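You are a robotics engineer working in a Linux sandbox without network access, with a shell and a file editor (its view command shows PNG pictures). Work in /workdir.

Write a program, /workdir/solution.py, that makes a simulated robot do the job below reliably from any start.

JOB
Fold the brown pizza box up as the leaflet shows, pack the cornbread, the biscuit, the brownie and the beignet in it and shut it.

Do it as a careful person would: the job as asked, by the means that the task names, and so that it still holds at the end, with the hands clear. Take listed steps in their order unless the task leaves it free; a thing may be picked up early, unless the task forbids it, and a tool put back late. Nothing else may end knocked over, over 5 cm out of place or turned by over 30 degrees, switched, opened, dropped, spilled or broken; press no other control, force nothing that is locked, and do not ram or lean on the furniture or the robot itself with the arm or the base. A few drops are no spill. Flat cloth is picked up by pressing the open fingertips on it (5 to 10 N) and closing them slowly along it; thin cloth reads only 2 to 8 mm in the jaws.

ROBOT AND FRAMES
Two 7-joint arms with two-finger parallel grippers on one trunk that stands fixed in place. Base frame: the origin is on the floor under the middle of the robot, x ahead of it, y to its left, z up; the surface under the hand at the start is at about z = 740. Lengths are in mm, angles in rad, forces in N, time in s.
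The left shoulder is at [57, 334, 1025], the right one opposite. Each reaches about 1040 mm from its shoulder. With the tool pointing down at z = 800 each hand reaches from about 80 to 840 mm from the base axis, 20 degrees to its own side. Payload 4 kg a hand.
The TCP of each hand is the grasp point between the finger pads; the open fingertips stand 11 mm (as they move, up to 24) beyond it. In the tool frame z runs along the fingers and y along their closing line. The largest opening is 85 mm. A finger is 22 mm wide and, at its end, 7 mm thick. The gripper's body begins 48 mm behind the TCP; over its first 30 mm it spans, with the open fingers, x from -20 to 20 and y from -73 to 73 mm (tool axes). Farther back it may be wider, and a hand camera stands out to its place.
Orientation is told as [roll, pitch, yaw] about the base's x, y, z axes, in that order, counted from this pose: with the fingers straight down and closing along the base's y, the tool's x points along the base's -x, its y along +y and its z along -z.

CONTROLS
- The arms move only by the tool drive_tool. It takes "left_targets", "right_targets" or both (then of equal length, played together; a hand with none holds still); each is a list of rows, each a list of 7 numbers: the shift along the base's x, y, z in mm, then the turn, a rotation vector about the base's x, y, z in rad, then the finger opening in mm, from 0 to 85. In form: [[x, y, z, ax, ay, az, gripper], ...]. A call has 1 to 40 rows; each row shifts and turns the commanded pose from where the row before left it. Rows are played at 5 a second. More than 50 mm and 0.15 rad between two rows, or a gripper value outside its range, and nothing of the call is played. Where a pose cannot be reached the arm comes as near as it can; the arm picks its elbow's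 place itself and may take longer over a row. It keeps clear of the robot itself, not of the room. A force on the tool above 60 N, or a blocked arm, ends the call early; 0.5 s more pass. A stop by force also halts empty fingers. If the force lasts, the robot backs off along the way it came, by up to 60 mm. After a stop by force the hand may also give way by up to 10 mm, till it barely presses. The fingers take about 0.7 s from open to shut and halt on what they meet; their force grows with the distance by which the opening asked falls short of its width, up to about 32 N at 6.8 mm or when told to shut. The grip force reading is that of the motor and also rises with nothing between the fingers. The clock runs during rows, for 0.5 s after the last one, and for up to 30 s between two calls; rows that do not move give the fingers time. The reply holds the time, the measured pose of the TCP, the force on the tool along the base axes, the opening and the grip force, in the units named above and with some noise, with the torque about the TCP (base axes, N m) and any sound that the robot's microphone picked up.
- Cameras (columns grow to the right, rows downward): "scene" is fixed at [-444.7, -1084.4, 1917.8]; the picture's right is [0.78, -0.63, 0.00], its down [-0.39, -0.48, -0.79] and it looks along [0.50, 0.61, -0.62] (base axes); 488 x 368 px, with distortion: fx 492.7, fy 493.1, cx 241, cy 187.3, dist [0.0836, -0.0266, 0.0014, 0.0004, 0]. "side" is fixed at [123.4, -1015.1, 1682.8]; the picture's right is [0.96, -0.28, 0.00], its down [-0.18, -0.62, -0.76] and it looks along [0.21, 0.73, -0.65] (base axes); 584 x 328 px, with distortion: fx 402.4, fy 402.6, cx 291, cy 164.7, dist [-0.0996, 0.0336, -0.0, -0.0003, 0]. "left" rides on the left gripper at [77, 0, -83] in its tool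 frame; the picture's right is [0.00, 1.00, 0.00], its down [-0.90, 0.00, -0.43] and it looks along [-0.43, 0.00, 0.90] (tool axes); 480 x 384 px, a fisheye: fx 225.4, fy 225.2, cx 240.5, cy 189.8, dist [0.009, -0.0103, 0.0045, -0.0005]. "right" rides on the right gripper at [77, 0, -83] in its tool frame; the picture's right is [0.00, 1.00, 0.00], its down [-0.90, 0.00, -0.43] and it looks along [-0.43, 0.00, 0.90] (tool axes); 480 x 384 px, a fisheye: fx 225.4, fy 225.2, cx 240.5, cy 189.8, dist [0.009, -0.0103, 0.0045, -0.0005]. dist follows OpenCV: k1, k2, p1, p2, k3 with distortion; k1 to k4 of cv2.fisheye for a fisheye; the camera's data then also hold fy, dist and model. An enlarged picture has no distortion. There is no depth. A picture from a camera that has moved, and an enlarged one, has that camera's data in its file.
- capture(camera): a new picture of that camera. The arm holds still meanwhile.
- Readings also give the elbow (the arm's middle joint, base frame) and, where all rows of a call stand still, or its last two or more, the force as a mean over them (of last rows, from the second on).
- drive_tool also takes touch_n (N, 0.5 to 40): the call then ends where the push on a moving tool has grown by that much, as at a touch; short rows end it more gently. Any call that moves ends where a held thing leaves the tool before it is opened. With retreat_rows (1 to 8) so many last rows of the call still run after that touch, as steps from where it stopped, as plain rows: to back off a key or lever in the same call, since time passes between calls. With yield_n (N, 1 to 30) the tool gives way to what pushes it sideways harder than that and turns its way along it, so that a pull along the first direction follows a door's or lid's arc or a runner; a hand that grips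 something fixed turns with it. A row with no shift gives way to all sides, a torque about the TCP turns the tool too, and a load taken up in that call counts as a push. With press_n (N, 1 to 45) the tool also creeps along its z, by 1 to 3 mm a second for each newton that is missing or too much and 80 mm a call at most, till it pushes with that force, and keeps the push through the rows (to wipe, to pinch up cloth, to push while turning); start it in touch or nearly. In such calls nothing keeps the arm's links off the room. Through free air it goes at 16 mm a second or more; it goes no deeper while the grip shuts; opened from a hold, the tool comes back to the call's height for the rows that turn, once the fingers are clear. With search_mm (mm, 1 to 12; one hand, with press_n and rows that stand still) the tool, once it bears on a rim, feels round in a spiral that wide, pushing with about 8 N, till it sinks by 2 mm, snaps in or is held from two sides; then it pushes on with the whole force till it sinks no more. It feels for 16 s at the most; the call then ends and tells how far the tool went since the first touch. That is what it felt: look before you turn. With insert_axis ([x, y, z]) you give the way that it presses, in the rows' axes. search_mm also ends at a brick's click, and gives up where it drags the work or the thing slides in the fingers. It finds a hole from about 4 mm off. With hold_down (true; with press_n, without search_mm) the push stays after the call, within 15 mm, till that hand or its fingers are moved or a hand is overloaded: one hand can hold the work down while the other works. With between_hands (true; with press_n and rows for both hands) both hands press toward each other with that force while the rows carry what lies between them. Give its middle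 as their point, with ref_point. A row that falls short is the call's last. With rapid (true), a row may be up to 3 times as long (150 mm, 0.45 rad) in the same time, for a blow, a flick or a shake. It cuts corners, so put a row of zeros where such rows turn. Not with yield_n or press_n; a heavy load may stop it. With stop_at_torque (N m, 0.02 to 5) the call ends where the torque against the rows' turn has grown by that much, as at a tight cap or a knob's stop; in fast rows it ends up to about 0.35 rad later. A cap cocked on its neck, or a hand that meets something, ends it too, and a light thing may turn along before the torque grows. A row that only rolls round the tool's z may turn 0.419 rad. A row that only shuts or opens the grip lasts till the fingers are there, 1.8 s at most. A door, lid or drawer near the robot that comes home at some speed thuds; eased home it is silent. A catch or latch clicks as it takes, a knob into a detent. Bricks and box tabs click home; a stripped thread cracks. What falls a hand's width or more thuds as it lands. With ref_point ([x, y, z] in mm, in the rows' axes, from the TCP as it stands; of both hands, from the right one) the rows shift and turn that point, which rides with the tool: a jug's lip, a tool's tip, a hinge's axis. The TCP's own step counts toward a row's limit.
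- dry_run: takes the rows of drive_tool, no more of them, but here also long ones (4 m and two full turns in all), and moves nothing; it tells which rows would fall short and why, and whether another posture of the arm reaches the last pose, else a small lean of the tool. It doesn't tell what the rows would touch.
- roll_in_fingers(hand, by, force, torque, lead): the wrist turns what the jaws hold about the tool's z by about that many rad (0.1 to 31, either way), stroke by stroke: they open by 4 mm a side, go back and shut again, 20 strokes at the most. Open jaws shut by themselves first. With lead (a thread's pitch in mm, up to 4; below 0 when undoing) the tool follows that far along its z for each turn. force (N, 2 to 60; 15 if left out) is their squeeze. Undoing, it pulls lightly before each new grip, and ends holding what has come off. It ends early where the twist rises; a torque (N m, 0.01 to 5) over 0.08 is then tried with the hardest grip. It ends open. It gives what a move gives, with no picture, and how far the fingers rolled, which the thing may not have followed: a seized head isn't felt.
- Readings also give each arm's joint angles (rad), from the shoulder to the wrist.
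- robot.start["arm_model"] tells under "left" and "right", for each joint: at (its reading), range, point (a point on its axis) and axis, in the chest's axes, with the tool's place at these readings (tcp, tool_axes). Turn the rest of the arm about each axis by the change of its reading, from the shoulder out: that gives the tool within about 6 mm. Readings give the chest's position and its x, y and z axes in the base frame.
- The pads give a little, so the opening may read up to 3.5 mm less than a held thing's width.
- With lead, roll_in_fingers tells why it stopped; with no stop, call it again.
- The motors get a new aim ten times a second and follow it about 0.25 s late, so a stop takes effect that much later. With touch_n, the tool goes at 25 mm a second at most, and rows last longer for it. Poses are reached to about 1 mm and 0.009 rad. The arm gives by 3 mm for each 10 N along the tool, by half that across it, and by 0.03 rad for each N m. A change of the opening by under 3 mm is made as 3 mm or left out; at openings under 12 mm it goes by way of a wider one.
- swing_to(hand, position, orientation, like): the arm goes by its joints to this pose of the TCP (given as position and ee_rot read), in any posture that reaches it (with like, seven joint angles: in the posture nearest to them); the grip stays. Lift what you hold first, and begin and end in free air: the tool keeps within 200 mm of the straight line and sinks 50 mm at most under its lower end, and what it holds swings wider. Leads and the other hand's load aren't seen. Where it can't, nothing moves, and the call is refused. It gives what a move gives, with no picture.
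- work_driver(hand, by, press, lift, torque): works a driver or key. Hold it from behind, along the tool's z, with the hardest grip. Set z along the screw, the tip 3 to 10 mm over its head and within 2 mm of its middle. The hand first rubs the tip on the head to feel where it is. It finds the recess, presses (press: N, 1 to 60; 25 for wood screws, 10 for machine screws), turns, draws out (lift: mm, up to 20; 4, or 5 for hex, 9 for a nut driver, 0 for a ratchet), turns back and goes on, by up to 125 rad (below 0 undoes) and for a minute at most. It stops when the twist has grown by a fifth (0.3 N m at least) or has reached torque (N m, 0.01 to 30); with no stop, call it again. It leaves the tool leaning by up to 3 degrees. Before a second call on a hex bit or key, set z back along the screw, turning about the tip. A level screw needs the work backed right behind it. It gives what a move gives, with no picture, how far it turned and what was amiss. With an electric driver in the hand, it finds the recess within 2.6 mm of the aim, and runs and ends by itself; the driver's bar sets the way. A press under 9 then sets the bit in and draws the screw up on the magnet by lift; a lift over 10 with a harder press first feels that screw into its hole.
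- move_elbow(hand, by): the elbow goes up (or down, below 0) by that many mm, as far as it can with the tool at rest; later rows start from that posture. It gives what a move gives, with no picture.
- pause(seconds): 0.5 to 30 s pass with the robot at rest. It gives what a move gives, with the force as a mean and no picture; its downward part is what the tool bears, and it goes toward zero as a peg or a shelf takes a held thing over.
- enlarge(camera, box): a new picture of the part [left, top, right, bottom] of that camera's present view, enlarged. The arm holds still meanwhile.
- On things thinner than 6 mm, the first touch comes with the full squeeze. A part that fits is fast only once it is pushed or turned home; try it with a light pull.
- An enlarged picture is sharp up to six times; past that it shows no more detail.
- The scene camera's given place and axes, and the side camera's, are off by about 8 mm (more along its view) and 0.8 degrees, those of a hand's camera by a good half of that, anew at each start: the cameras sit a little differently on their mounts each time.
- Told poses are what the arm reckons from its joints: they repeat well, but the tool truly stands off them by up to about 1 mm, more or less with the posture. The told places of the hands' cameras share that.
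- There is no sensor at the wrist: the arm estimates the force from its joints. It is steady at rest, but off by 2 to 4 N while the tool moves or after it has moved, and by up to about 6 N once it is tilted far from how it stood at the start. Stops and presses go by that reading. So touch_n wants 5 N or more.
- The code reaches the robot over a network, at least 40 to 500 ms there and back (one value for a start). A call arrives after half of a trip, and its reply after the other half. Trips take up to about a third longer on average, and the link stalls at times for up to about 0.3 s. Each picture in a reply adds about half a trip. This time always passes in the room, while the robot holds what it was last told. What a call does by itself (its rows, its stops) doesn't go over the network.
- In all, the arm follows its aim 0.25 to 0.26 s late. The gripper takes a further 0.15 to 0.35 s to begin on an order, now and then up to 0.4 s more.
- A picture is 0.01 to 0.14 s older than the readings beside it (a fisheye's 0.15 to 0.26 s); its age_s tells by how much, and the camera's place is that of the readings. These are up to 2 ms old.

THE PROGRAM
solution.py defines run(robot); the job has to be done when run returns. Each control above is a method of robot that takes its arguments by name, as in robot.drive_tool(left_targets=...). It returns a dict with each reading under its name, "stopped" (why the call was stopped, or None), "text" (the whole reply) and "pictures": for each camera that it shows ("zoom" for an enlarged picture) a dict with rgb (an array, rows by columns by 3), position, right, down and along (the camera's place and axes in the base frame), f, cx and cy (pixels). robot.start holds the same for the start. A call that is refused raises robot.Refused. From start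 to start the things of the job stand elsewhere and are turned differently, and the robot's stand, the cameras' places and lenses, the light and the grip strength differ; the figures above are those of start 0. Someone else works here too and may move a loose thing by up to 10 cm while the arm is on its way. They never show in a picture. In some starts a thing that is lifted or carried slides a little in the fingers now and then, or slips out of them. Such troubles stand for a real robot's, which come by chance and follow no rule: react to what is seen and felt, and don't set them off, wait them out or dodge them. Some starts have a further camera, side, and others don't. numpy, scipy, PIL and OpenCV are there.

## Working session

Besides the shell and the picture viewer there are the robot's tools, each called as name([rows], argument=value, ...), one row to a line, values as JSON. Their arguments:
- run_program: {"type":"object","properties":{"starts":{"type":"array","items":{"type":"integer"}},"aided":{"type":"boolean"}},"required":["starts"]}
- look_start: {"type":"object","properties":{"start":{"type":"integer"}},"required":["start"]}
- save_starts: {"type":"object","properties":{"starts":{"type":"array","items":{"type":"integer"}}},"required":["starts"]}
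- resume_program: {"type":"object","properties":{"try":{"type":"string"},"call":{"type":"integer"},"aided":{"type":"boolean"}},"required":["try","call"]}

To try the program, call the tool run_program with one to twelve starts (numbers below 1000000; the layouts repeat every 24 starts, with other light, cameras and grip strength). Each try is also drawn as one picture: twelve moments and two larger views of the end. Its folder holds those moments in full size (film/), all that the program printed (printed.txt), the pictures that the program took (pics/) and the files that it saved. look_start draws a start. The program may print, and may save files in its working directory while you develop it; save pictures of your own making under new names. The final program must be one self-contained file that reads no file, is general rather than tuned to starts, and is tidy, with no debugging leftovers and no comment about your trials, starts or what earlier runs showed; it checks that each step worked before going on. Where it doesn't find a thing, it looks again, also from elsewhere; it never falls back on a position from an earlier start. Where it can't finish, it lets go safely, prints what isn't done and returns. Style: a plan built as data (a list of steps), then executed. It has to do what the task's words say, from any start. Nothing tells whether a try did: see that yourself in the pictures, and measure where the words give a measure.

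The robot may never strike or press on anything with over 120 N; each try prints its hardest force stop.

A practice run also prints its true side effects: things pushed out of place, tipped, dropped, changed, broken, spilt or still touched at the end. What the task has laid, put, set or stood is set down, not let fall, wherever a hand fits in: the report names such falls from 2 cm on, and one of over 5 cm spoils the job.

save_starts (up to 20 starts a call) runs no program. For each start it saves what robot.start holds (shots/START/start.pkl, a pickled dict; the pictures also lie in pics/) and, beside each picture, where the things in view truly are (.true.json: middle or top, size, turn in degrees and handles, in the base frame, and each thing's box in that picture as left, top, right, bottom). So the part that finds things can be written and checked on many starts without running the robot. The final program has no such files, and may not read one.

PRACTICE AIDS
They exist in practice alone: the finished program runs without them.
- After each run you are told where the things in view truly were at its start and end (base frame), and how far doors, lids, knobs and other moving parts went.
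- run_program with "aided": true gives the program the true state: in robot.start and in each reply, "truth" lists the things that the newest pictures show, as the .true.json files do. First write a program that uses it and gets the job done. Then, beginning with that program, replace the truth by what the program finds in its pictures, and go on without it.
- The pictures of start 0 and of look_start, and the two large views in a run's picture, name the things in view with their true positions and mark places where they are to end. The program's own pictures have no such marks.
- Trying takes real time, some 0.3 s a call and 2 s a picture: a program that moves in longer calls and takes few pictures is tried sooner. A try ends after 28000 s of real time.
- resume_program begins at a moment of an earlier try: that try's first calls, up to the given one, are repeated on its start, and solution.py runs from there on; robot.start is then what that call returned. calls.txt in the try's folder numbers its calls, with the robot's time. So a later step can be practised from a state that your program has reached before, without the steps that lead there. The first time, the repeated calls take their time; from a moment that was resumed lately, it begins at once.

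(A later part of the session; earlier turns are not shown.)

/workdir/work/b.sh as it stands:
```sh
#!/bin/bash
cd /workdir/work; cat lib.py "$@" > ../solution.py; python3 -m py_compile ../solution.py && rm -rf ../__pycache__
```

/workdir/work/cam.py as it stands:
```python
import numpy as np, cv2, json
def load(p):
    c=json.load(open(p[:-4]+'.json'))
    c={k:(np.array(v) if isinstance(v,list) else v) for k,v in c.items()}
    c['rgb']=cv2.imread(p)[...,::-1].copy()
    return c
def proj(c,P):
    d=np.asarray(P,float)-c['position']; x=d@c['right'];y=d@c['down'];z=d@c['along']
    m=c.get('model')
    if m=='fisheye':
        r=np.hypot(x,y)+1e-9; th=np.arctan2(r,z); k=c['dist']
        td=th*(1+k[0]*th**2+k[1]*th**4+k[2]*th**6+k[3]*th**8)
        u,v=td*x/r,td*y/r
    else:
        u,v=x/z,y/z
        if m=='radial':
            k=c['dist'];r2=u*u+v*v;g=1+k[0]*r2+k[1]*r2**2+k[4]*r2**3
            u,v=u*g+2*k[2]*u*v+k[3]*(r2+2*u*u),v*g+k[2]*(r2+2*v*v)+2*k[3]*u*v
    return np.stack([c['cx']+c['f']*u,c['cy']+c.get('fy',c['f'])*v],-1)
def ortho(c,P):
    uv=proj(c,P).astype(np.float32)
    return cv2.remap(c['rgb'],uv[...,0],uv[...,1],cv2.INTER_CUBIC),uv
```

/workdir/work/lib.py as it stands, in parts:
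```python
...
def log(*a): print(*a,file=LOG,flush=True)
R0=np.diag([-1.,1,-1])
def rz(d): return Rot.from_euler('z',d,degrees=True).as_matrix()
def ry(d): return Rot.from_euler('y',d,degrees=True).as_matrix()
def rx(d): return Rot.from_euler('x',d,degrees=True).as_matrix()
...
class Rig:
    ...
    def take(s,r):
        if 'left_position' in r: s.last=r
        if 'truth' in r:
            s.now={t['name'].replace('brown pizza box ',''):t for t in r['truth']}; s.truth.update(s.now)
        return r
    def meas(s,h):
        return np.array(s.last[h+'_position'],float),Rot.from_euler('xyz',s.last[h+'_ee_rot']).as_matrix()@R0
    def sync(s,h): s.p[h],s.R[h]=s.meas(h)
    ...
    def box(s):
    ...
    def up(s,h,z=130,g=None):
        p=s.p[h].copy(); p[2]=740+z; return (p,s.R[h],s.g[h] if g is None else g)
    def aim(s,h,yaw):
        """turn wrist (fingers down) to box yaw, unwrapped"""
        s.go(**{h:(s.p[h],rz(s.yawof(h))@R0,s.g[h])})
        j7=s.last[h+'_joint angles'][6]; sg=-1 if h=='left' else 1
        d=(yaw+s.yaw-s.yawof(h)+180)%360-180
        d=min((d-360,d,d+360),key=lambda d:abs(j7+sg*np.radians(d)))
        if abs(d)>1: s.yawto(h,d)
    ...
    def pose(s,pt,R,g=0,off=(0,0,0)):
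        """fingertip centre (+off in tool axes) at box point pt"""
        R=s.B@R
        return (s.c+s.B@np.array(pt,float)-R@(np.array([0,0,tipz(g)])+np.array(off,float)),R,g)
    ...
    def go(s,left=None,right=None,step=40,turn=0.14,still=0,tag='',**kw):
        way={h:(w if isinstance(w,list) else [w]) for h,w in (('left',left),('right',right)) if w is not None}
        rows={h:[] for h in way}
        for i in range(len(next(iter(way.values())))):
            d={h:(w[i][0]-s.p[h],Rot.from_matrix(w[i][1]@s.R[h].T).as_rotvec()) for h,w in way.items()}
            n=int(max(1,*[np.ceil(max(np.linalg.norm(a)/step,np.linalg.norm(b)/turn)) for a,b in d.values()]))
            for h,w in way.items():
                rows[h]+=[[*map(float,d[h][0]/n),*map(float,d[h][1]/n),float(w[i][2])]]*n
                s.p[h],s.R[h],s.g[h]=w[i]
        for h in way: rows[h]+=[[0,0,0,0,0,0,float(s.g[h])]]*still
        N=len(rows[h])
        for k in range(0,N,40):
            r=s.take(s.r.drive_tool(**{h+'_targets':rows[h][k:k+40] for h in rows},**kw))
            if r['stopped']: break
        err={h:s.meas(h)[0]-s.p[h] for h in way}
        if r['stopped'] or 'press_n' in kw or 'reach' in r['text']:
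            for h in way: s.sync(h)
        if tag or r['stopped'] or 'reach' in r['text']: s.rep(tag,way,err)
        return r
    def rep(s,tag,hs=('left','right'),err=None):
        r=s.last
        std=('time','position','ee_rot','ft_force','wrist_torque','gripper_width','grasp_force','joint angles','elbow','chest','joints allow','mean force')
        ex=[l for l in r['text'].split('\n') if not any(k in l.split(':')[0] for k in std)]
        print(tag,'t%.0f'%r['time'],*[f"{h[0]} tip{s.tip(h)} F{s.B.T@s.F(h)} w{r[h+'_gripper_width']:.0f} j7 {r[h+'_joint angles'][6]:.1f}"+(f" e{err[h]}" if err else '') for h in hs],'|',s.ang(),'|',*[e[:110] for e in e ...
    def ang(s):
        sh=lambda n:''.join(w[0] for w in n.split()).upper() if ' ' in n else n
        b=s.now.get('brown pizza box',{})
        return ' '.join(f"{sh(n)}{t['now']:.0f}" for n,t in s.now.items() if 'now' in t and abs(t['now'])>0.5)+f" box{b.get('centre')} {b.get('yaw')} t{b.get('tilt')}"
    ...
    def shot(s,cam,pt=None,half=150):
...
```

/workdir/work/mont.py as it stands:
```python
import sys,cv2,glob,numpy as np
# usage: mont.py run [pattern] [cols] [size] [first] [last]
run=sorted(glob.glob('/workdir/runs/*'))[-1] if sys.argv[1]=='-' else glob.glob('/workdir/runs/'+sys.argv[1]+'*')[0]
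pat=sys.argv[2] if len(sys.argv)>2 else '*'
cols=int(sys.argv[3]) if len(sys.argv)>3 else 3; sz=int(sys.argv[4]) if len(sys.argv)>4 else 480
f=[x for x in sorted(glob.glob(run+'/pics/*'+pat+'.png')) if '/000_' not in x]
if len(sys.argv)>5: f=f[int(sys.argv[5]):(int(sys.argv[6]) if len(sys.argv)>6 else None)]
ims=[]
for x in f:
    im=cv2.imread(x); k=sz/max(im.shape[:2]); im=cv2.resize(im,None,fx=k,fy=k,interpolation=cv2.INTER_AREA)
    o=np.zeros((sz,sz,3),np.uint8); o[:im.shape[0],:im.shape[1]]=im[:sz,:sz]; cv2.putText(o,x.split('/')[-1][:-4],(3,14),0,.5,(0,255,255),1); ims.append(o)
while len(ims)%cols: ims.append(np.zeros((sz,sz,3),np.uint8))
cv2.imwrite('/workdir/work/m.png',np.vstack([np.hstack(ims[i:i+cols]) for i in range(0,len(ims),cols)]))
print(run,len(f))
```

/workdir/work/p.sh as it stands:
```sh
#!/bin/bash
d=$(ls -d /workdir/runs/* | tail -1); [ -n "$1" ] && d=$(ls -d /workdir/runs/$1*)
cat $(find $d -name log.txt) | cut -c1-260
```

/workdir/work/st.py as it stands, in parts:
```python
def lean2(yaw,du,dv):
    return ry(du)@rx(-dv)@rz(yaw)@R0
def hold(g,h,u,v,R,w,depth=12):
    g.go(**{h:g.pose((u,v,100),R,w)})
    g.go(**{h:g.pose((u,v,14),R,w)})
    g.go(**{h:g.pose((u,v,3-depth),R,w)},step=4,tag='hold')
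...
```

run_program(starts=[20], aided=true)

```text
start 20: the program ran to its end; ended at 179 s after 68 calls; force stops 0; side effects: none; picture: runs/010_start20/film.png
truly, at the start (base frame, mm): brown pizza box middle [418.0, -133.0, 741.0], turned -173.0 degrees; cornbread middle [337.0, 265.0, 764.0], turned -85.0 degrees; brown pizza box inside top [418.0, -135.0, 743.0], turned -173.0 degrees; biscuit middle [339.0, 180.0, 765.0], turned -89.0 degrees; brownie middle [422.0, 267.0, 762.0], turned -92.0 degrees; beignet middle [424.0, 182.0, 764.0], turned -82.0 degrees; box leaflet middle [593.0, 334.0, 873.0], turned -90.0 degrees; brown pizza box left side middle [532.0, -120.0, 741.0], turned to -0.0 degrees (shut 90.0, open 0.0); blue serving board middle [381.0, 223.0, 745.0], turned -89.0 degrees; brown pizza box left back ear middle [545.0, -237.0, 741.0], turned to 0.0 degrees (shut 90.0, open 0.0); brown pizza box back wall middle [432.0, -252.0, 741.0], turned to -0.0 degrees (shut 90.0, open 0.0); brown pizza box left front ear middle [518.0, -3.0, 741.0], turned to -0.0 degrees (shut 90.0, open 0.0); brown pizza box front wall middle [404.0, -15.0, 741.0], turned to -0.0 degrees (shut 90.0, open 0.0); brown pizza box left lid wing middle [549.0, -356.0, 741.0], turned to 0.0 degrees (shut 90.0, open 0.0); brown pizza box wall top middle [401.0, 16.0, 741.0], turned to -0.0 degrees (shut 90.0, open 0.0); brown pizza box right side middle [305.0, -147.0, 741.0], turned to -0.0 degrees (shut 90.0, open 0.0)
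truly, at the end (base frame, mm): brown pizza box middle [417.0, -134.0, 741.0], turned -165.0 degrees; cornbread middle [337.0, 265.0, 764.0], turned -85.0 degrees; brown pizza box inside top [418.0, -136.0, 743.0], turned -165.0 degrees; biscuit middle [339.0, 180.0, 765.0], turned -89.0 degrees; brownie middle [422.0, 267.0, 762.0], turned -92.0 degrees; beignet middle [424.0, 182.0, 764.0], turned -82.0 degrees; brown pizza box left front ear middle [450.0, -31.0, 770.0], turned to 82.8 degrees (shut 90.0, open 0.0); brown pizza box left side middle [502.0, -112.0, 769.0], turned to 87.4 degrees (shut 90.0, open 0.0); brown pizza box front wall middle [387.0, -19.0, 742.0], turned to 0.0 degrees (shut 90.0, open 0.0); brown pizza box back wall middle [448.0, -250.0, 741.0], turned to 0.0 degrees (shut 90.0, open 0.0); brown pizza box right side middle [307.0, -164.0, 742.0], turned to 0.1 degrees (shut 90.0, open 0.0); brown pizza box left back ear middle [501.0, -214.0, 770.0], turned to 69.7 degrees (shut 90.0, open 0.0); brown pizza box wall top middle [379.0, 11.0, 742.0], turned to 1.0 degrees (shut 90.0, open 0.0); brown pizza box lid middle [477.0, -360.0, 741.0], turned to -0.0 degrees (shut 90.0, open 0.0); brown pizza box right back ear middle [337.0, -277.0, 742.0], turned to 1.0 degrees (shut 90.0, open 0.0); brown pizza box right front ear middle [277.0, -50.0, 742.0], turned to 0.2 degrees (shut 90.0, open 0.0)
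truly, parts that move: brown pizza box left side turns from 90 (shut) to 0 (open) degrees: -0 at the start, -0 to 160.4 on the way, 87.4 at the end; brown pizza box left back ear turns from 90 (shut) to 0 (open) degrees: 0 at the start, -76.4 to 135.6 on the way, 69.7 at the end; brown pizza box back wall turns from 90 (shut) to 0 (open) degrees: -0 at the start, -0.3 to 0.2 on the way, 0 at the end; brown pizza box left front ear turns from 90 (shut) to 0 (open) degrees: -0 at the start, -76.4 to 159.8 on the way, 82.8 at the end; brown pizza box front wall turns from 90 (shut) to 0 (open) degrees: -0 at the start, -0.1 to 0.3 on the way, 0 at the end; brown pizza box left lid wing turns from 90 (shut) to 0 (open) degrees: 0 at the start, 0 to 0.1 on the way, 0.1 at the end; brown pizza box wall top turns from 90 (shut) to 0 (open) degrees: -0 at the start, -0 to 1.2 on the way, 1 at the end; brown pizza box right side turns from 90 (shut) to 0 (open) degrees: -0 at the start, -0 to 0.1 on the way, 0.1 at the end
```

```bash
cd /workdir; work/p.sh; python3 work/mont.py - '*' 4 400
```

```text
hold t19 l tip[-29.3  27.7   6.8] F[-6.   4.5 26. ] w86 j7 -1.3 e[ 0.7 -0.3 15.4] |  box[418.0, -133.0, 741.0] -173.0 t0 |
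in t23 r tip[ 97.5 -26.6   5.2] F[11.1 -1.2 -3.5] w86 j7 -0.9 e[ 6.4 -0.8  1.4] | LS1 box[418.0, -134.0, 741.0] -174.0 t0 |
lift t26 r tip[ 79.9 -26.8  43.9] F[ 8.7 -0.5  0.7] w86 j7 -0.9 e[ 5.5 -1.   3.1] | LS46 box[417.0, -134.0, 741.0] -174.0 t0 |
rel t28 r tip[103.6 -25.1  12.4] F[-0.6 -1.  -1.9] w85 j7 -0.9 e[-1.  -0.2 -0.2] | LS18 box[418.0, -134.0, 741.0] -174.0 t0 |
up t31 r tip[ 48.2 -24.7  46.2] F[ 4.6  0.6 -2.2] w85 j7 -0.9 e[ 0.6  0.4 -0.3] | LS85 box[417.0, -134.0, 741.0] -174.0 t0 |
pk140 t34 r tip[ 14.3 -24.5  35.3] F[1.2 0.7 2.4] w85 j7 -0.8 e[1.2 0.7 2.7] | LS134 box[417.0, -134.0, 741.0] -174.0 t0 |
rel t36 r tip[ 62.2 -24.   41.4] F[-0.7  2.2 -2. ] w85 j7 -0.9 e[-1.   0.9 -0.6] | LS70 box[418.0, -134.0, 741.0] -174.0 t0 |
pk160 t41 r tip[  9.8 -24.   28.5] F[ 6.7  2.  13.3] w86 j7 -0.8 e[4.1 1.5 8. ] | LS144 LBE-20 LFE-20 box[418.0, -134.0, 741.0] -174.0 t0 |
rel t43 r tip[ 59.  -24.6  43. ] F[ 1.   0.1 -1.6] w85 j7 -0.9 e[-0.9  0.3 -0.5] | LS78 LBE-8 LFE-8 box[418.0, -134.0, 741.0] -174.0 t0 |
pk175 t48 r tip[ 10.3 -23.7  20.8] F[ 9.1  3.9 19.1] w87 j7 -0.8 e[ 7.2  2.4 10.4] | LS154 LBE-50 LFE-50 box[418.0, -134.0, 741.0] -174.0 t0 |
wait t64 r tip[  7.9 -23.7  17.3] F[ 5.8  4.4 14.1] w86 j7 -0.8 | LS160 LBE-76 LFE-76 box[417.0, -135.0, 741.0] -174.0 t0 |
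rel t66 r tip[ 58.7 -24.6  42.8] F[-0.1 -1.6 -0.6] w85 j7 -0.9 e[-1.2  0.3 -0.7] | LS96 LBE-44 LFE-44 box[417.0, -135.0, 741.0] -174.0 t0 |
pk175 t71 r tip[  8.1 -23.9  17.7] F[ 6.1  3.5 13.7] w86 j7 -0.8 e[5.1 1.9 7.5] | LS160 LBE-76 LFE-76 box[417.0, -135.0, 741.0] -174.0 t0 |
wait t87 r tip[  8.1 -24.   17.6] F[ 6.4  3.5 13.6] w86 j7 -0.8 | LS160 LBE-76 LFE-76 box[417.0, -135.0, 741.0] -174.0 t0 |
rel t89 r tip[ 59.8 -23.7  42.9] F[-1.7  0.2 -1.5] w85 j7 -0.9 e[-0.2  1.3 -0.6] | LS96 LBE-44 LFE-44 box[417.0, -135.0, 741.0] -174.0 t0 |
free t92 l tip[-29.8  27.9 110.3] F[-0.5 -1.4 -1. ] w85 j7 -1.5 e[ 0.2 -0.1  0.1] | LS96 LBE-44 LFE-44 box[417.0, -134.0, 741.0] -174.0 t0 |
hold t98 l tip[17.  27.9  6.2] F[-3.9  4.8 25. ] w59 j7 -1.3 e[ 1.1 -0.1 14.6] | LS96 LFE-44 LBE-44 box[417.0, -134.0, 741.0] -174.0 t0 |
in t102 r tip[-98.4 -24.2   4.1] F[-11.8   3.3   8.4] w86 j7 -0.3 e[-7.1  0.1  0.3] | LS96 LFE-44 LBE-44 box[417.0, -134.0, 741.0] -174.0 t0 |
lift t106 r tip[-74.  -24.2  39.7] F[ 0.   1.9 -1.9] w85 j7 -0.6 e[ 0.2  0.9 -0.9] | LS96 LFE-44 LBE-44 box[420.0, -135.0, 741.0] -173.0 t0 |
rel t108 r tip[-104.9  -24.3   11.8] F[-0.   0.5 -3.6] w85 j7 -0.3 e[-0.3  0.7 -0.8] | LS96 LFE-44 LBE-44 box[420.0, -135.0, 741.0] -173.0 t0 |
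up t112 r tip[-47.8 -24.2  45.7] F[ 0.1  1.8 -1.3] w85 j7 -0.7 e[-0.2  0.8 -0.9] | LS96 LFE-44 LBE-44 box[420.0, -135.0, 741.0] -173.0 t0 |
pk170 t116 r tip[ -3.8 -23.4  12.1] F[-0.3  0.3 -1.2] w85 j7 -0.6 e[-1.   1.5 -1.2] | LS96 LFE-44 LBE-44 box[420.0, -135.0, 741.0] -173.0 t0 |
rel t118 r tip[-64.  -24.1  41.1] F[-1.   1.1 -0.4] w85 j7 -0.6 e[-0.9  0.8 -0.9] | LS96 LFE-44 LBE-44 box[420.0, -135.0, 741.0] -173.0 t0 |
free t120 l tip[15.9 28.6 84.9] F[-0.3 -0.3 -2.8] w56 j7 -1.4 e[ -0.2   0.5 -16.6] | LS96 LFE-44 LBE-44 box[420.0, -134.0, 741.0] -173.0 t0 | stopped in row 3 (left hand): the held thing left the tool; the commanded pose is now the measured one
hold t126 r tip[  0.4 -29.6   5.4] F[-5.5 -1.5 28.4] w86 j7 -0.6 e[ 0.3  0.6 10.1] | LS96 LBE-44 LFE-44 box[420.0, -134.0, 741.0] -173.0 t0 |
e90 t131 l tip[ 39.8 100.5  20. ] F[-1.7 -1.3 -2. ] w0 j7 -1.6 e[-1.6 -0.6 -2. ] | LFE81 WT1 LS92 LBE-43 RBE1 box[415.0, -144.0, 741.0] -169.0 t0 |
epk t133 l tip[52.1 55.1 21.5] F[-1.2 -1.9 -2.8] w0 j7 -1.7 e[-0.1  0.4 -0.5] | LFE160 LS84 WT1 LBE-43 RBE1 box[415.0, -144.0, 741.0] -169.0 t0 |
erel t137 l tip[ 55.4 124.2  99.9] F[-1.8 -2.7 -2.2] w0 j7 -1.6 e[ 0.4  0.6 -0.1] | LS83 LFE83 LBE-43 WT1 RBE1 box[415.0, -144.0, 741.0] -169.0 t0 |
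e90 t143 l tip[-40.8 101.1  21.9] F[-1.  -0.8 -1.8] w0 j7 -1.9 e[ 0.6  0.3 -0.1] | WT1 LS83 LFE83 LBE-43 RBE1 box[415.0, -143.0, 741.0] -169.0 t0 |
epk t145 l tip[-52.1  54.4  21.7] F[ 0.1 -1.7 -1.8] w0 j7 -2.0 e[ 0.  -0.3 -0.3] | LS83 WT1 LFE83 LBE-43 RBE1 box[415.0, -143.0, 741.0] -169.0 t0 |
erel t148 l tip[-55.1 124.1 100.2] F[-1.7 -2.8 -4.1] w0 j7 -2.0 e[-0.3  0.5  0.2] | LS83 WT1 LBE-43 LFE83 RBE1 box[415.0, -143.0, 741.0] -169.0 t0 |
 t150 l tip[-12.8 144.  115.4] F[-0.7 -1.3 -1.9] w0 j7 -1.9 e[-12.   -7.4  -4.6] r tip[  0.1 -28.8  80.7] F[-0.1 -0.5 -1.7] w85 j7 -0.8 e[ -0.1   1.2 -29.2] | LS83 LFE83 WT1 LBE-43 RBE1 box[415.0, -142.0, 741.0] -169.0 t0 | stopped in row 3 (right hand): the h
hold t156 l tip[ 1.1 29.8  4.7] F[-3.9  4.1 17.2] w86 j7 -1.9 e[ 1.2 -0.   9.4] | LFE83 LS83 WT1 LBE-43 box[415.0, -142.0, 741.0] -169.0 t0 |
e90 t160 r tip[  42.4 -115.2   43.1] F[-13.7 -19.   45.3] w0 j7 -0.8 e[  3.5 -13.9  21.1] | LBE67 LFE83 LS92 WT1 box[416.0, -137.0, 741.0] -166.0 t0 |
epk t163 r tip[ 52.2 -54.8  21.8] F[-2.4  0.7 -1.8] w0 j7 -1.0 e[ 0.  -0.2 -0.2] | LBE136 LS88 LFE83 WT1 RBE1 box[417.0, -134.0, 741.0] -165.0 t0 |
erel t166 r tip[  54.6 -123.   100. ] F[-0.  -0.2 -1.4] w0 j7 -0.9 e[-0.4  0.5  0. ] | LFE83 LS87 LBE70 WT1 box[417.0, -134.0, 741.0] -165.0 t0 |
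e90 t171 r tip[ -41.6 -100.4   21.9] F[-0.3 -0.5 -0.4] w0 j7 -0.7 e[-0.1  0.3 -0.1] | RBE1 LFE83 LS87 LBE70 WT1 box[417.0, -134.0, 741.0] -165.0 t0 |
epk t173 r tip[-52.4 -54.1  22.2] F[ 1.3  0.7 -0.2] w0 j7 -0.9 e[-0.3  0.4  0.2] | LFE83 RBE1 LS87 WT1 LBE70 box[417.0, -134.0, 741.0] -165.0 t0 |
erel t177 r tip[ -55.  -122.2  100.4] F[ 0.8 -1.2  0.1] w0 j7 -0.9 e[-0.4  1.3  0.4] | LFE83 LS87 WT1 RBE1 LBE70 box[417.0, -134.0, 741.0] -165.0 t0 |
end t178 l tip[-0.3 29.7 82. ] F[ 0.1 -0.9 -1.2] w85 j7 -2.0 e[ -0.2  -0.3 -27.7] r tip[ -12.7 -143.5  115.1] F[-0.2  1.4  0. ] w0 j7 -0.9 e[-13.7   3.9  -4.9] | LFE83 LS87 LBE70 WT1 RBE1 box[417.0, -134.0, 741.0] -165.0 t0 | stopped in row 3 (left hand): the 
/workdir/runs/010_start20 4
```

View /workdir/work/m.png

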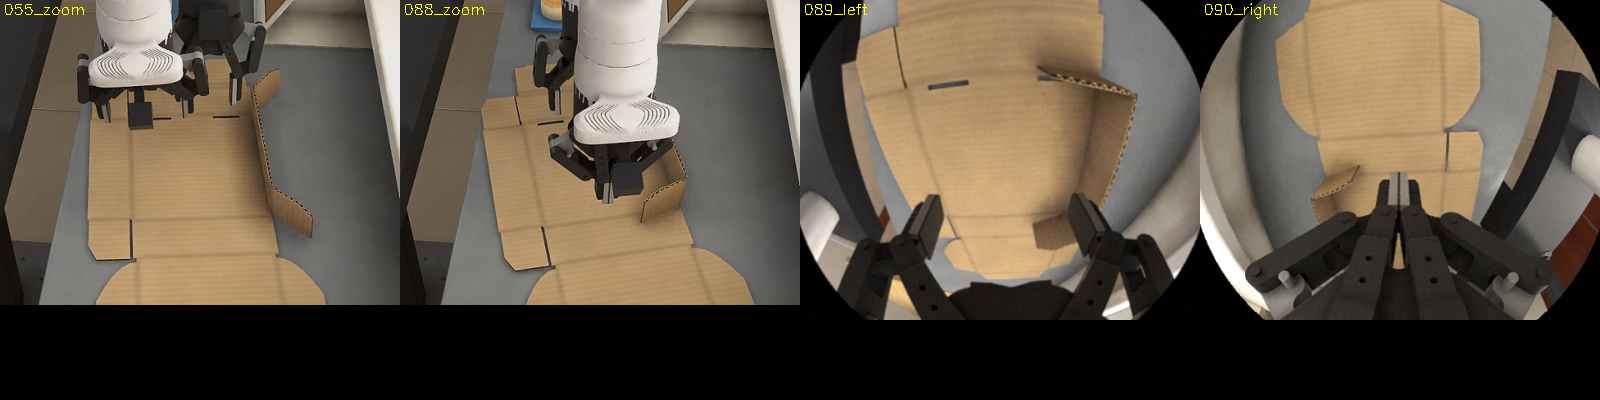

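```bash
cd /workdir; python3 - <<'E'
s=open('work/lib.py').read()
s=s.replace("""        err={h:s.meas(h)[0]-s.p[h] for h in way}
""","""        if r['stopped'] and 'left the tool' in r['stopped'] and len(way[h])==1:
            for h in way: s.sync(h)
            return s.go(**way,step=step,turn=turn,still=still,tag=tag,**kw)
        err={h:f"{s.B.T@(s.meas(h)[0]-s.p[h])} {np.degrees(s.B.T@Rot.from_matrix(s.meas(h)[1]@s.R[h].T).as_rotvec())}" for h in way}
""")
open('work/lib.py','w').write(s)
E
cat > work/e6.py <<'E'
def run(robot):
    g=Rig(robot); g.box()
    g.aim('left',270); g.aim('right',90)
    V=-25
    g.go(right=g.pose((-100,-70,100),lean2(90,0,0),85))
    hold(g,'left',0,32,lean2(270,0,27),70,12)
    for s in (-1,1):
      for w,lean,z,inter in ((85,4,-1,8),(85,7,-1,8),(85,10,-1,8),(85,7,-3,8),(85,7,-1,5),(0,0,-1,8),(0,4,-1,8),(0,8,-1,8),(0,4,-3,8),(0,4,-1,5)):
        g.box()
        R=lean2(90,lean*s,0); off=(0,-42.5*s if w else 7*s,0)
        P=lambda u,z:g.pose((s*u,V,z),R,w,off)
        L=55-inter
        arc=lambda L,A,t=0:[P(86.5+L*np.cos(a)+t*np.sin(a),L*np.sin(a)-t*np.cos(a)) for a in np.radians(A)]
        g.go(right=[P(147,25),P(147,10)],still=2)
        g.go(right=[P(147,z),P(86.5+L,z)],step=3,tag=f'{s} w{w} l{lean} z{z} i{inter}')
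        g.go(right=arc(L,range(0,19,3)),step=5); log('     ',g.ang())
        g.go(right=P(147,20))
      g.go(right=g.up('right',60))
    s=1;w=85;R=lean2(90,7,0);off=(0,-42.5,0)
    g.go(right=[P(147,25),P(147,10)],still=2)
    g.go(right=[P(147,-1),P(133.5,-1)],step=3)
    g.go(right=arc(47,range(0,51,5)),step=5,tag='lift')
    g.go(right=[P(147,42),P(147,8)],step=10,tag='rel')
    g.go(right=[P(138,8),P(128,18),P(114,30),P(90,42)],step=6,tag='up')
    for t in (0,5,10,20,30,30):
        g.go(right=arc(42,range(90,121,10),1.5),step=10)
        if t: g.take(g.r.pause(seconds=t))
        a=g.ang()
        g.go(right=arc(42,range(120,59,-15),1.5)+[P(140,38)],step=12); log(t,a,'->',g.ang())
    g.take(g.r.pause(seconds=30)); log(g.ang())
E
work/b.sh st.py e6.py
```

```text
(no output)
```

run_program(starts=[20], aided=true)

```text
start 20: the program ran to its end; ended at 335 s after 113 calls; force stops 0; side effects: pizza box is still touched; picture: runs/011_start20/film.png
truly, at the start (base frame, mm): brown pizza box middle [418.0, -133.0, 741.0], turned -173.0 degrees; cornbread middle [337.0, 265.0, 764.0], turned -85.0 degrees; brown pizza box inside top [418.0, -135.0, 743.0], turned -173.0 degrees; biscuit middle [339.0, 180.0, 765.0], turned -89.0 degrees; brownie middle [422.0, 267.0, 762.0], turned -92.0 degrees; beignet middle [424.0, 182.0, 764.0], turned -82.0 degrees; box leaflet middle [593.0, 334.0, 873.0], turned -90.0 degrees; brown pizza box left side middle [532.0, -120.0, 741.0], turned to -0.0 degrees (shut 90.0, open 0.0); blue serving board middle [381.0, 223.0, 745.0], turned -89.0 degrees; brown pizza box left back ear middle [545.0, -237.0, 741.0], turned to 0.0 degrees (shut 90.0, open 0.0); brown pizza box back wall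 middle [432.0, -252.0, 741.0], turned to -0.0 degrees (shut 90.0, open 0.0); brown pizza box left front ear middle [518.0, -3.0, 741.0], turned to -0.0 degrees (shut 90.0, open 0.0); brown pizza box front wall middle [404.0, -15.0, 741.0], turned to -0.0 degrees (shut 90.0, open 0.0); brown pizza box left lid wing middle [549.0, -356.0, 741.0], turned to 0.0 degrees (shut 90.0, open 0.0); brown pizza box wall top middle [401.0, 16.0, 741.0], turned to -0.0 degrees (shut 90.0, open 0.0); brown pizza box right side middle [305.0, -147.0, 741.0], turned to -0.0 degrees (shut 90.0, open 0.0)
truly, at the end (base frame, mm): brown pizza box middle [415.0, -137.0, 741.0], turned -176.0 degrees; cornbread middle [337.0, 265.0, 764.0], turned -85.0 degrees; brown pizza box inside top [415.0, -139.0, 743.0], turned -176.0 degrees; biscuit middle [339.0, 180.0, 765.0], turned -89.0 degrees; brownie middle [422.0, 267.0, 762.0], turned -92.0 degrees; beignet middle [424.0, 182.0, 764.0], turned -82.0 degrees; brown pizza box left side middle [513.0, -129.0, 766.0], turned to 63.9 degrees (shut 90.0, open 0.0); brown pizza box front wall middle [406.0, -18.0, 742.0], turned to 0.3 degrees (shut 90.0, open 0.0); brown pizza box left back ear middle [522.0, -246.0, 766.0], turned to 0.1 degrees (shut 90.0, open 0.0); brown pizza box wall top middle [403.0, 13.0, 742.0], turned to -0.0 degrees (shut 90.0, open 0.0); brown pizza box right side middle [301.0, -146.0, 742.0], turned to 0.4 degrees (shut 90.0, open 0.0); brown pizza box left front ear middle [504.0, -12.0, 766.0], turned to 0.0 degrees (shut 90.0, open 0.0); brown pizza box right front ear middle [292.0, -29.0, 742.0], turned to -0.0 degrees (shut 90.0, open 0.0); brown pizza box inner wall middle [401.0, 43.0, 742.0],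 turned to -0.0 degrees (shut 90.0, open 0.0); brown pizza box back wall middle [424.0, -256.0, 741.0], turned to 0.0 degrees (shut 90.0, open 0.0); brown pizza box right back ear middle [311.0, -263.0, 742.0], turned to 0.0 degrees (shut 90.0, open 0.0)
truly, parts that move: brown pizza box left side turns from 90 (shut) to 0 (open) degrees: -0 at the start, -0 to 109.2 on the way, 63.9 at the end; brown pizza box left back ear turns from 90 (shut) to 0 (open) degrees: 0 at the start, 0 to 0.1 on the way, 0.1 at the end; brown pizza box back wall turns from 90 (shut) to 0 (open) degrees: -0 at the start, -0 to -0 on the way, 0 at the end; brown pizza box left front ear turns from 90 (shut) to 0 (open) degrees: -0 at the start, -0 to -0 on the way, 0 at the end; brown pizza box front wall turns from 90 (shut) to 0 (open) degrees: -0 at the start, -0 to 0.5 on the way, 0.3 at the end; brown pizza box left lid wing turns from 90 (shut) to 0 (open) degrees: 0 at the start, 0 to 0 on the way, 0 at the end; brown pizza box wall top turns from 90 (shut) to 0 (open) degrees: -0 at the start, -0 to -0 on the way, -0 at the end; brown pizza box right side turns from 90 (shut) to 0 (open) degrees: -0 at the start, -0 to 13.9 on the way, 0.4 at the end
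```

```bash
cd /workdir; work/p.sh | sed -e 's/box\[.*t0//g' | cut -c1-170
```

```text
hold t21 l tip[ 0.  31.7  7.5] F[-3.6  6.8 26.1] w73 j7 -1.1 e[ 0.  -0.7 15.5] [-0.4  0.1 -0.3] |   |
-1 w85 l4 z-1 i8 t26 r tip[-97.5 -26.3   2.9] F[-10.2  -1.6   4.3] w86 j7 -0.9 e[-6.1 -1.3  0.7] [-0.1  1.1  0.2] |   |
       
-1 w85 l7 z-1 i8 t32 r tip[-104.2  -26.3    4.1] F[-10.3   6.9  25.1] w86 j7 -0.8 e[-12.4  -1.4  -0.4] [ 0.4  2.5 -0.5] |   |
      RS13 
-1 w85 l10 z-1 i8 t39 r tip[-100.   -26.5    7.3] F[-10.    3.   15.3] w86 j7 -0.7 e[-8.  -1.5  0.7] [ 0.3  1.6 -0.3] |   |
      RS12 
-1 w85 l7 z-3 i8 t46 r tip[-107.   -26.2    2.7] F[-13.7  10.1  28.4] w86 j7 -0.7 e[-15.1  -1.3   0.1] [ 0.6  3.  -0.4] |   |
      RS13 
-1 w85 l7 z-1 i5 t53 r tip[-105.8  -26.5    4. ] F[-8.4  5.  22.5] w86 j7 -0.7 e[-11.   -1.6  -0.5] [ 0.5  2.2 -0.3] |   |
       
-1 w0 l0 z-1 i8 t60 r tip[-147.1  -26.1   -0.5] F[-11.1   2.5   5.6] w0 j7 -0.9 e[-6.2 -1.2  0.5] [ 0.1  0.8 -0. ] |   |
      RS14 
-1 w0 l4 z-1 i8 t67 r tip[-147.2  -26.6   -0.5] F[-10.5   1.6   9.3] w0 j7 -0.7 e[-6.3 -1.7  1.1] [0.3 0.9 0.1] |   |
      RS13 
 t71 r tip[-154.   -25.5   20.3] F[-1.   1.5 -0.9] w0 j7 -1.1 e[ 1.2 -0.5 11.4] [ 0.   3.1 -0.1] |   | right hand out of reach, approached as far as the arm can: row 1 (r
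-1 w0 l8 z-1 i8 t76 r tip[-153.   -24.1   13. ] F[-1.5  0.6 -1.2] w0 j7 -3.1 e[-11.7   0.9  15.1] [ 0.   2.2 -0.1] |   | right hand out of reach, approached as far as the
 t78 r tip[-141.5  -24.1    3.3] F[-1.6 -0.1 -0.7] w0 j7 -2.8 e[ -2.9   1.1 -10.2] [-0.5  1.1 -0. ] |   | right hand out of reach, approached as far as the arm can: row 4
       
 t79 r tip[-142.7  -23.9    6.5] F[-1.2  0.7 -1.6] w0 j7 -2.8 e[ 11.6   1.4 -12.5] [-0.5  0.9  0.1] |   | right hand out of reach, approached as far as the arm can: row 1
-1 w0 l4 z-3 i8 t83 r tip[-147.1  -24.9   -0.4] F[-10.7   3.6  14.5] w0 j7 -2.8 e[-6.4  0.1  3.1] [ 0.   0.7 -0. ] |   |
      RS12 
-1 w0 l4 z-1 i5 t90 r tip[-147.2  -24.6   -0.3] F[-6.   3.8  7.4] w0 j7 -2.7 e[-3.6  0.4  1.2] [ 0.   0.4 -0.2] |   |
      RS1 
1 w85 l4 z-1 i8 t99 r tip[ 96.6 -26.    3.6] F[ 7.4  1.1 -1.7] w86 j7 -2.1 e[ 5.4 -1.   1.3] [-0.  -0.7 -0.4] | RS1  |
      LS14 RS1 
1 w85 l7 z-1 i8 t105 r tip[ 97.4 -25.5   5.6] F[10.4  1.5 -1.2] w86 j7 -2.1 e[ 5.9 -0.5  1.1] [ 0.1 -0.8 -0.6] | RS1  |
      LS14 RS1 
1 w85 l10 z-1 i8 t112 r tip[ 98.5 -25.1   8.1] F[10.2  1.2 -2.2] w86 j7 -2.1 e[ 6.6 -0.2  1.4] [ 0.1 -0.9 -0.3] | RS1  |
      LS14 RS1 
1 w85 l7 z-3 i8 t119 r tip[ 98.4 -24.7   5.3] F[ 8.1 -0.3  1.8] w86 j7 -2.1 e[6.8 0.3 2.8] [ 0.1 -1.2 -0.4] | RS1  |
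      LS15 RS1 
1 w85 l7 z-1 i5 t126 r tip[ 98.1 -24.8   5.6] F[ 6.  -0.   0.7] w86 j7 -2.1 e[3.7 0.1 1.1] [ 0.1 -0.7 -0.3] | RS1  |
      LS14 RS1 
1 w0 l0 z-1 i8 t133 r tip[146.1 -24.9  -0.4] F[ 9.   0.5 -0.2] w0 j7 -2.1 e[5.3 0.  0.6] [ 0.2 -0.8 -0.3] | RS1  |
      LS16 RS1 
1 w0 l4 z-1 i8 t140 r tip[146.3 -24.9  -0.4] F[8.6 1.3 0. ] w0 j7 -2.1 e[5.4 0.  1.2] [ 0.2 -0.9 -0.4] | RS1  |
      LS15 RS1 
1 w0 l8 z-1 i8 t147 r tip[146.2 -24.8  -0.1] F[9.2 0.1 3.1] w0 j7 -2.0 e[5.4 0.1 1.9] [ 0.3 -0.8 -0.3] | LS1  |
      LS15 
1 w0 l4 z-3 i8 t154 r tip[146.7 -24.9  -0.3] F[ 6.7 -0.2  4.7] w0 j7 -2.1 e[ 5.8 -0.   3.3] [ 0.2 -1.  -0.4] | LS1  |
      LS16 
1 w0 l4 z-1 i5 t161 r tip[146.7 -25.   -0.2] F[3.9 2.3 0.3] w0 j7 -2.1 e[ 2.9 -0.1  1.3] [ 0.2 -0.6 -0.3] | LS2  |
      LS14 
lift t171 r tip[ 80.2 -26.1  43.4] F[ 9.4 -0.7  2.2] w86 j7 -2.1 e[ 5.5 -1.1  1.9] [ 0.1 -0.9 -0.5] | LS46  |
rel t174 r tip[103.6 -25.3  11.9] F[-0.4  0.6 -1.2] w85 j7 -2.1 e[-1.2 -0.3 -1.4] [ 0.1  0.2 -0.2] | LS18  |
up t177 r tip[ 48.5 -25.3  45.3] F[ 6.6  1.  -3.9] w85 j7 -2.1 e[ 0.6 -0.3 -1.9] [ 0.1 -0.  -0.3] | LS84  |
0 LS109 
5 LS109 
10 LS109 
20 LS109 
30 LS108 
30 LS107 
LS64 
```

```bash
cd /workdir; work/p.sh | tail -7
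```

```text
0 LS109 box[417.0, -136.0, 741.0] -175.0 t0 -> LS55 box[417.0, -136.0, 741.0] -175.0 t0
5 LS109 box[416.0, -136.0, 741.0] -175.0 t0 -> LS63 box[416.0, -136.0, 741.0] -175.0 t0
10 LS109 box[416.0, -137.0, 741.0] -175.0 t0 -> LS64 box[416.0, -137.0, 741.0] -175.0 t0
20 LS109 box[415.0, -137.0, 741.0] -175.0 t0 -> LS64 box[415.0, -137.0, 741.0] -175.0 t0
30 LS108 box[415.0, -137.0, 741.0] -175.0 t0 -> LS64 box[415.0, -137.0, 741.0] -175.0 t0
30 LS107 box[414.0, -137.0, 741.0] -176.0 t0 -> LS64 box[414.0, -137.0, 741.0] -176.0 t0
LS64 box[415.0, -137.0, 741.0] -176.0 t0
```

```bash
cd /workdir
python3 - <<'E'
import sys; sys.path.insert(0,'/workdir/work')
from cam import *
import glob
ims=[]
for s,cam in ((4,'right'),(23,'right'),(11,'right'),(6,'scene'),(5,'scene'),(15,'right')):
    T={}
    for f in glob.glob(f'/workdir/shots/{s}/pics/*.true.json'):
        for t in json.load(open(f))['things']: T[t['name']]=t
    L=T['box leaflet']; a=np.radians(L['yaw']+90); c0=np.array([*L['centre'][:2],740.])
    ex=np.array([np.cos(a),np.sin(a),0]); ey=np.array([-np.sin(a),np.cos(a),0])
    V,U=np.meshgrid(np.arange(-1100,300,2.),np.arange(-450,400,2.))
    c=load(f'/workdir/shots/{s}/pics/000_{cam}.png')
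    im,_=ortho(c,c0+U[...,None]*ex+V[...,None]*ey)
    for u in range(-400,400,50): cv2.line(im,(0,(u+450)//2),(30,(u+450)//2),(255,255,0)); cv2.putText(im,str(u),(30,(u+450)//2+4),0,.4,(255,255,0)); cv2.line(im,(250,(u+450)//2),(260,(u+450)//2),(255,0,0))
    for v in range(-1000,300,200): cv2.putText(im,'|'+str(v),((v+1100)//2,10),0,.4,(255,255,0))
    d=c['position']-c0; cv2.putText(im,f'{s} cam {d@ex:.0f} {d@ey:.0f} {d[2]:.0f}',(400,410),0,.5,(0,255,0))
    ims.append(im)
cv2.imwrite('/workdir/work/m.png',np.vstack([np.hstack(ims[i:i+2]) for i in (0,2,4)])[...,::-1])
E
```

```text
(no output)
```

View /workdir/work/m.png

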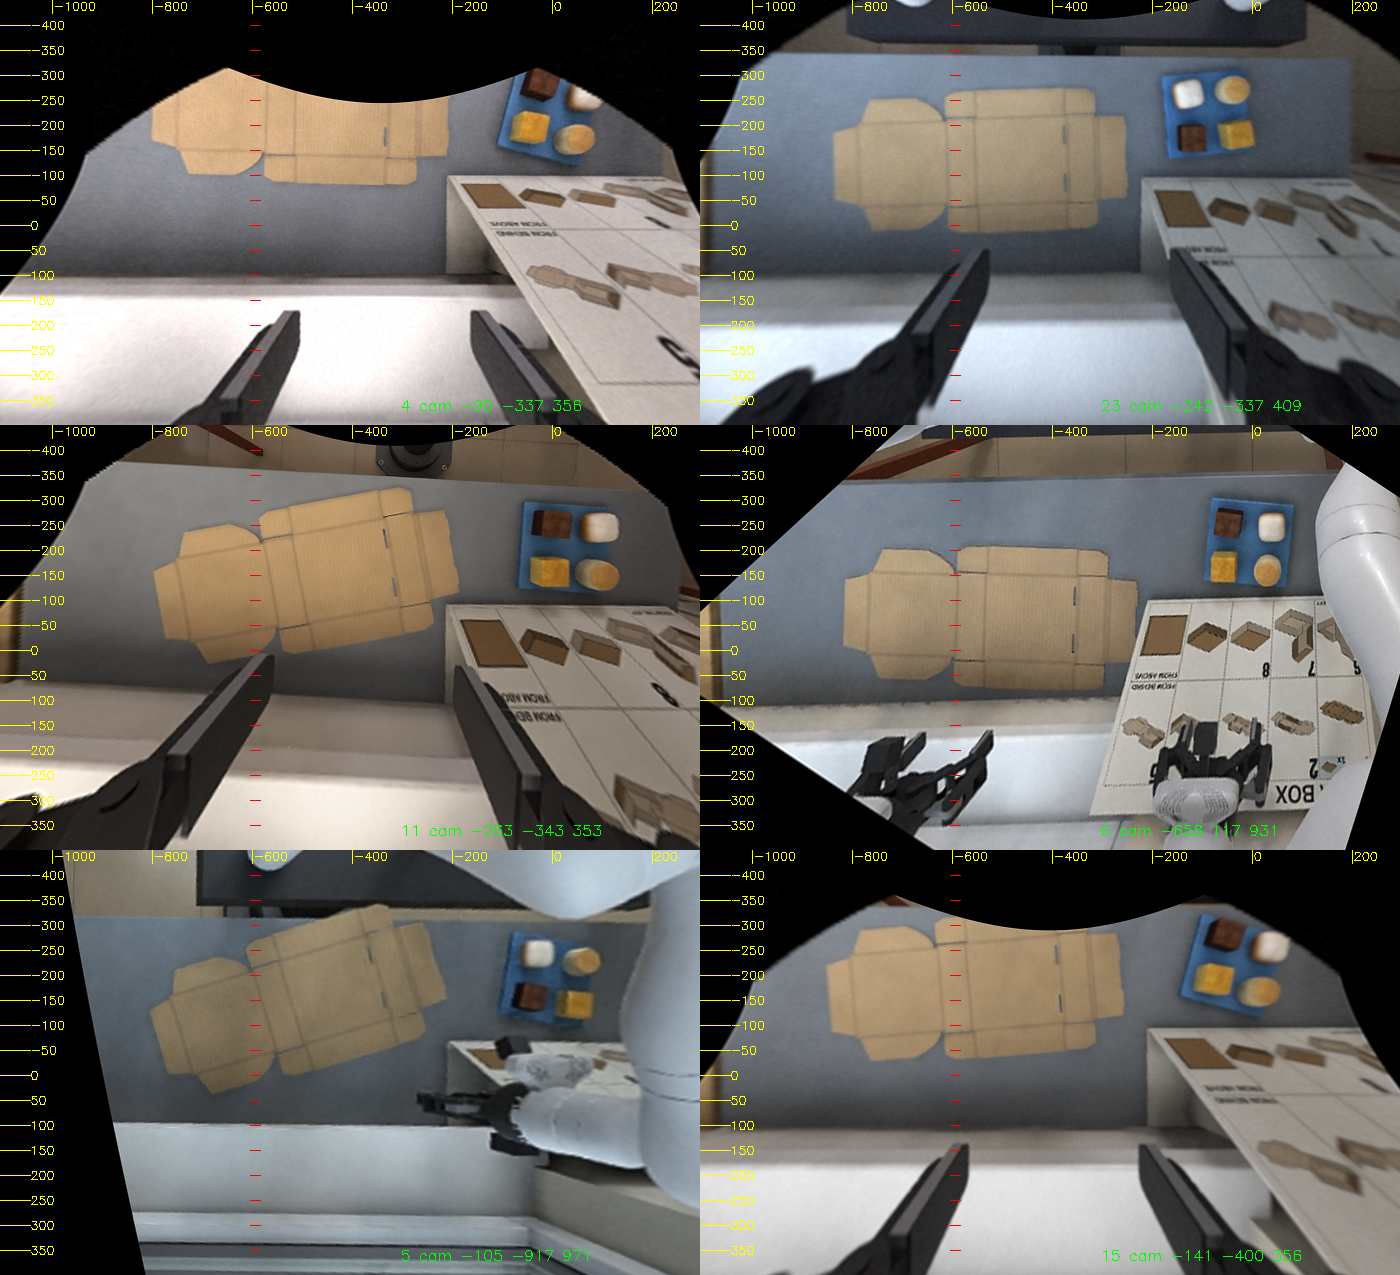

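```bash
cd /workdir
cat > work/st.py <<'E'
def lean2(yaw,du,dv):
    return ry(du)@rx(-dv)@rz(yaw)@R0
YAW={'left':270,'right':90}; SV={'left':1,'right':-1}; OTH={'left':'right','right':'left'}
def hold(g,h,u,v,R,w,depth=12,z=100):
    g.go(**{h:g.pose((u,v,z),R,w)})
    g.go(**{h:g.pose((u,v,14),R,w)})
    g.go(**{h:g.pose((u,v,3-depth),R,w)},step=4)
def park(g,h,z=130,v=110,w=0):
    g.go(**{h:g.up(h,z)}); g.go(**{h:g.pose((0,SV[h]*v,z-20),lean2(YAW[h],0,0),w)})
def drag(g,x,y):
    R=lean2(90,0,0); hold(g,'right',0,-40,R,85,6)
    g.c=np.array([x,y,740.]); g.yaw=0; g.B=rz(0)
    g.go(right=g.pose((0,-40,-3),R,85),step=10,turn=.04,still=1,tag='drag')
    g.go(right=g.up('right',110)); g.box()
def side(g,s,pk=146):
    h='right' if s>0 else 'left'; o=OTH[h]; V=25*SV[h]; y=YAW[h]
    g.go(**{h:g.pose((s*120,60*SV[h],100),lean2(y,0,0),0)})
    hold(g,o,-s*(30 if s>0 else 10),-32*SV[h],lean2(YAW[o],0,25*SV[o]),85 if s>0 else 60,10)
    R=lean2(y,2*s,0); sy=-SV[h]*s; w=0; off=(0,7*sy,0)
    P=lambda u,z:g.pose((s*u,V,z),R,w,off)
    arc=lambda L,A,t=0:[P(86.5+L*np.cos(a)+t*np.sin(a),L*np.sin(a)-t*np.cos(a)) for a in np.radians(A)]
    g.go(**{h:[P(147,90),P(147,10)]})
    g.go(**{h:[P(147,-1),P(133,-1)]},step=3)
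    g.go(**{h:arc(46.5,range(0,56,5))},step=5,tag='lift')
    g.go(**{h:P(147,45)},step=10)
    w=70; off=(0,-35*sy,0); R=lean2(y,3*s,0)
    g.go(**{h:[P(147,60),P(147,60),P(147,60),P(147,8)]},step=15)
    g.go(**{h:[P(138,8),P(128,18),P(114,30),P(90,42)]+arc(42,range(pk-50,pk+1,5),1.5)},step=6,still=1)
    g.take(g.r.pause(seconds=8)); g.rep('pk',[h])
    g.go(**{h:arc(42,range(pk,60,-15),1.5)},step=12)
    g.go(**{h:g.up(h)})
    g.go(**{o:g.up(o,120)},tag='free'); g.box()
def ear(g,su,sv,peak=140):
    h='left' if sv>0 else 'right'
    R=lean2(YAW[h],5,8*sv); r=45; z=22
    def P(a,z=z,extra=0):
        a=np.radians(a); d=np.array([-np.sin(a),np.cos(a)]); n=np.array([np.cos(a),np.sin(a)])
        sup=max(7*abs(n[0])+11*abs(n[1]),13.5*abs(n[0])+7.5*abs(n[1]))+1.5+extra
        q=np.array([86.5,88.3])+d*r+n*sup
        return g.pose((su*q[0],sv*q[1],z),R,0)
    g.go(**{h:[P(0,100,22),P(0,z,22)]})
    g.go(**{h:[P(a) for a in range(0,peak+1,10)]},step=10)
    g.take(g.r.pause(seconds=8)); g.rep('epk',[h])
    g.go(**{h:[P(a) for a in range(peak,59,-15)]+[P(60,100)]},step=15)
def ears(g,sv):
    h='left' if sv>0 else 'right'; o=OTH[h]
    park(g,h,v=140)
    hold(g,o,0,-30*sv,lean2(YAW[o],0,15*SV[o]),85,8)
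    ear(g,1,sv); ear(g,-1,sv)
    g.go(**{o:g.up(o,120)},tag='ears'); g.box()
E
cat > work/e7.py <<'E'
def run(robot):
    g=Rig(robot); g.box()
    g.go(left=(np.array([400,150,1020.]),g.R['left'],85))
    g.aim('left',270); g.aim('right',90)
    drag(g,465,-200)
    side(g,1); side(g,-1)
    ears(g,-1); ears(g,1)
    g.shot('left')
    g.go(left=g.pose((0,200,120),lean2(270,0,0),0)); g.aim('left',180)
    g.rep('ready')
    hold(g,'right',0,-30,lean2(90,0,-15),85,8)
    R=lean2(180,0,2)
    P=lambda v,z:g.pose((0,v,z),R,0,(0,7,0))
    g.go(left=[P(213,90),P(213,10)])
    g.go(left=[P(213,-1),P(201,-1)],step=3,tag='in')
    for a in range(0,50,10):
        g.go(left=[P(91.5+109*np.cos(t),109*np.sin(t)) for t in np.radians([a+3,a+6,a+10])],step=6,tag=f'a{a+10}')
    g.shot('scene',(0,100,20),150)
    g.go(left=P(215,85),step=10,tag='rel')
E
work/b.sh st.py e7.py
```

```text
(no output)
```

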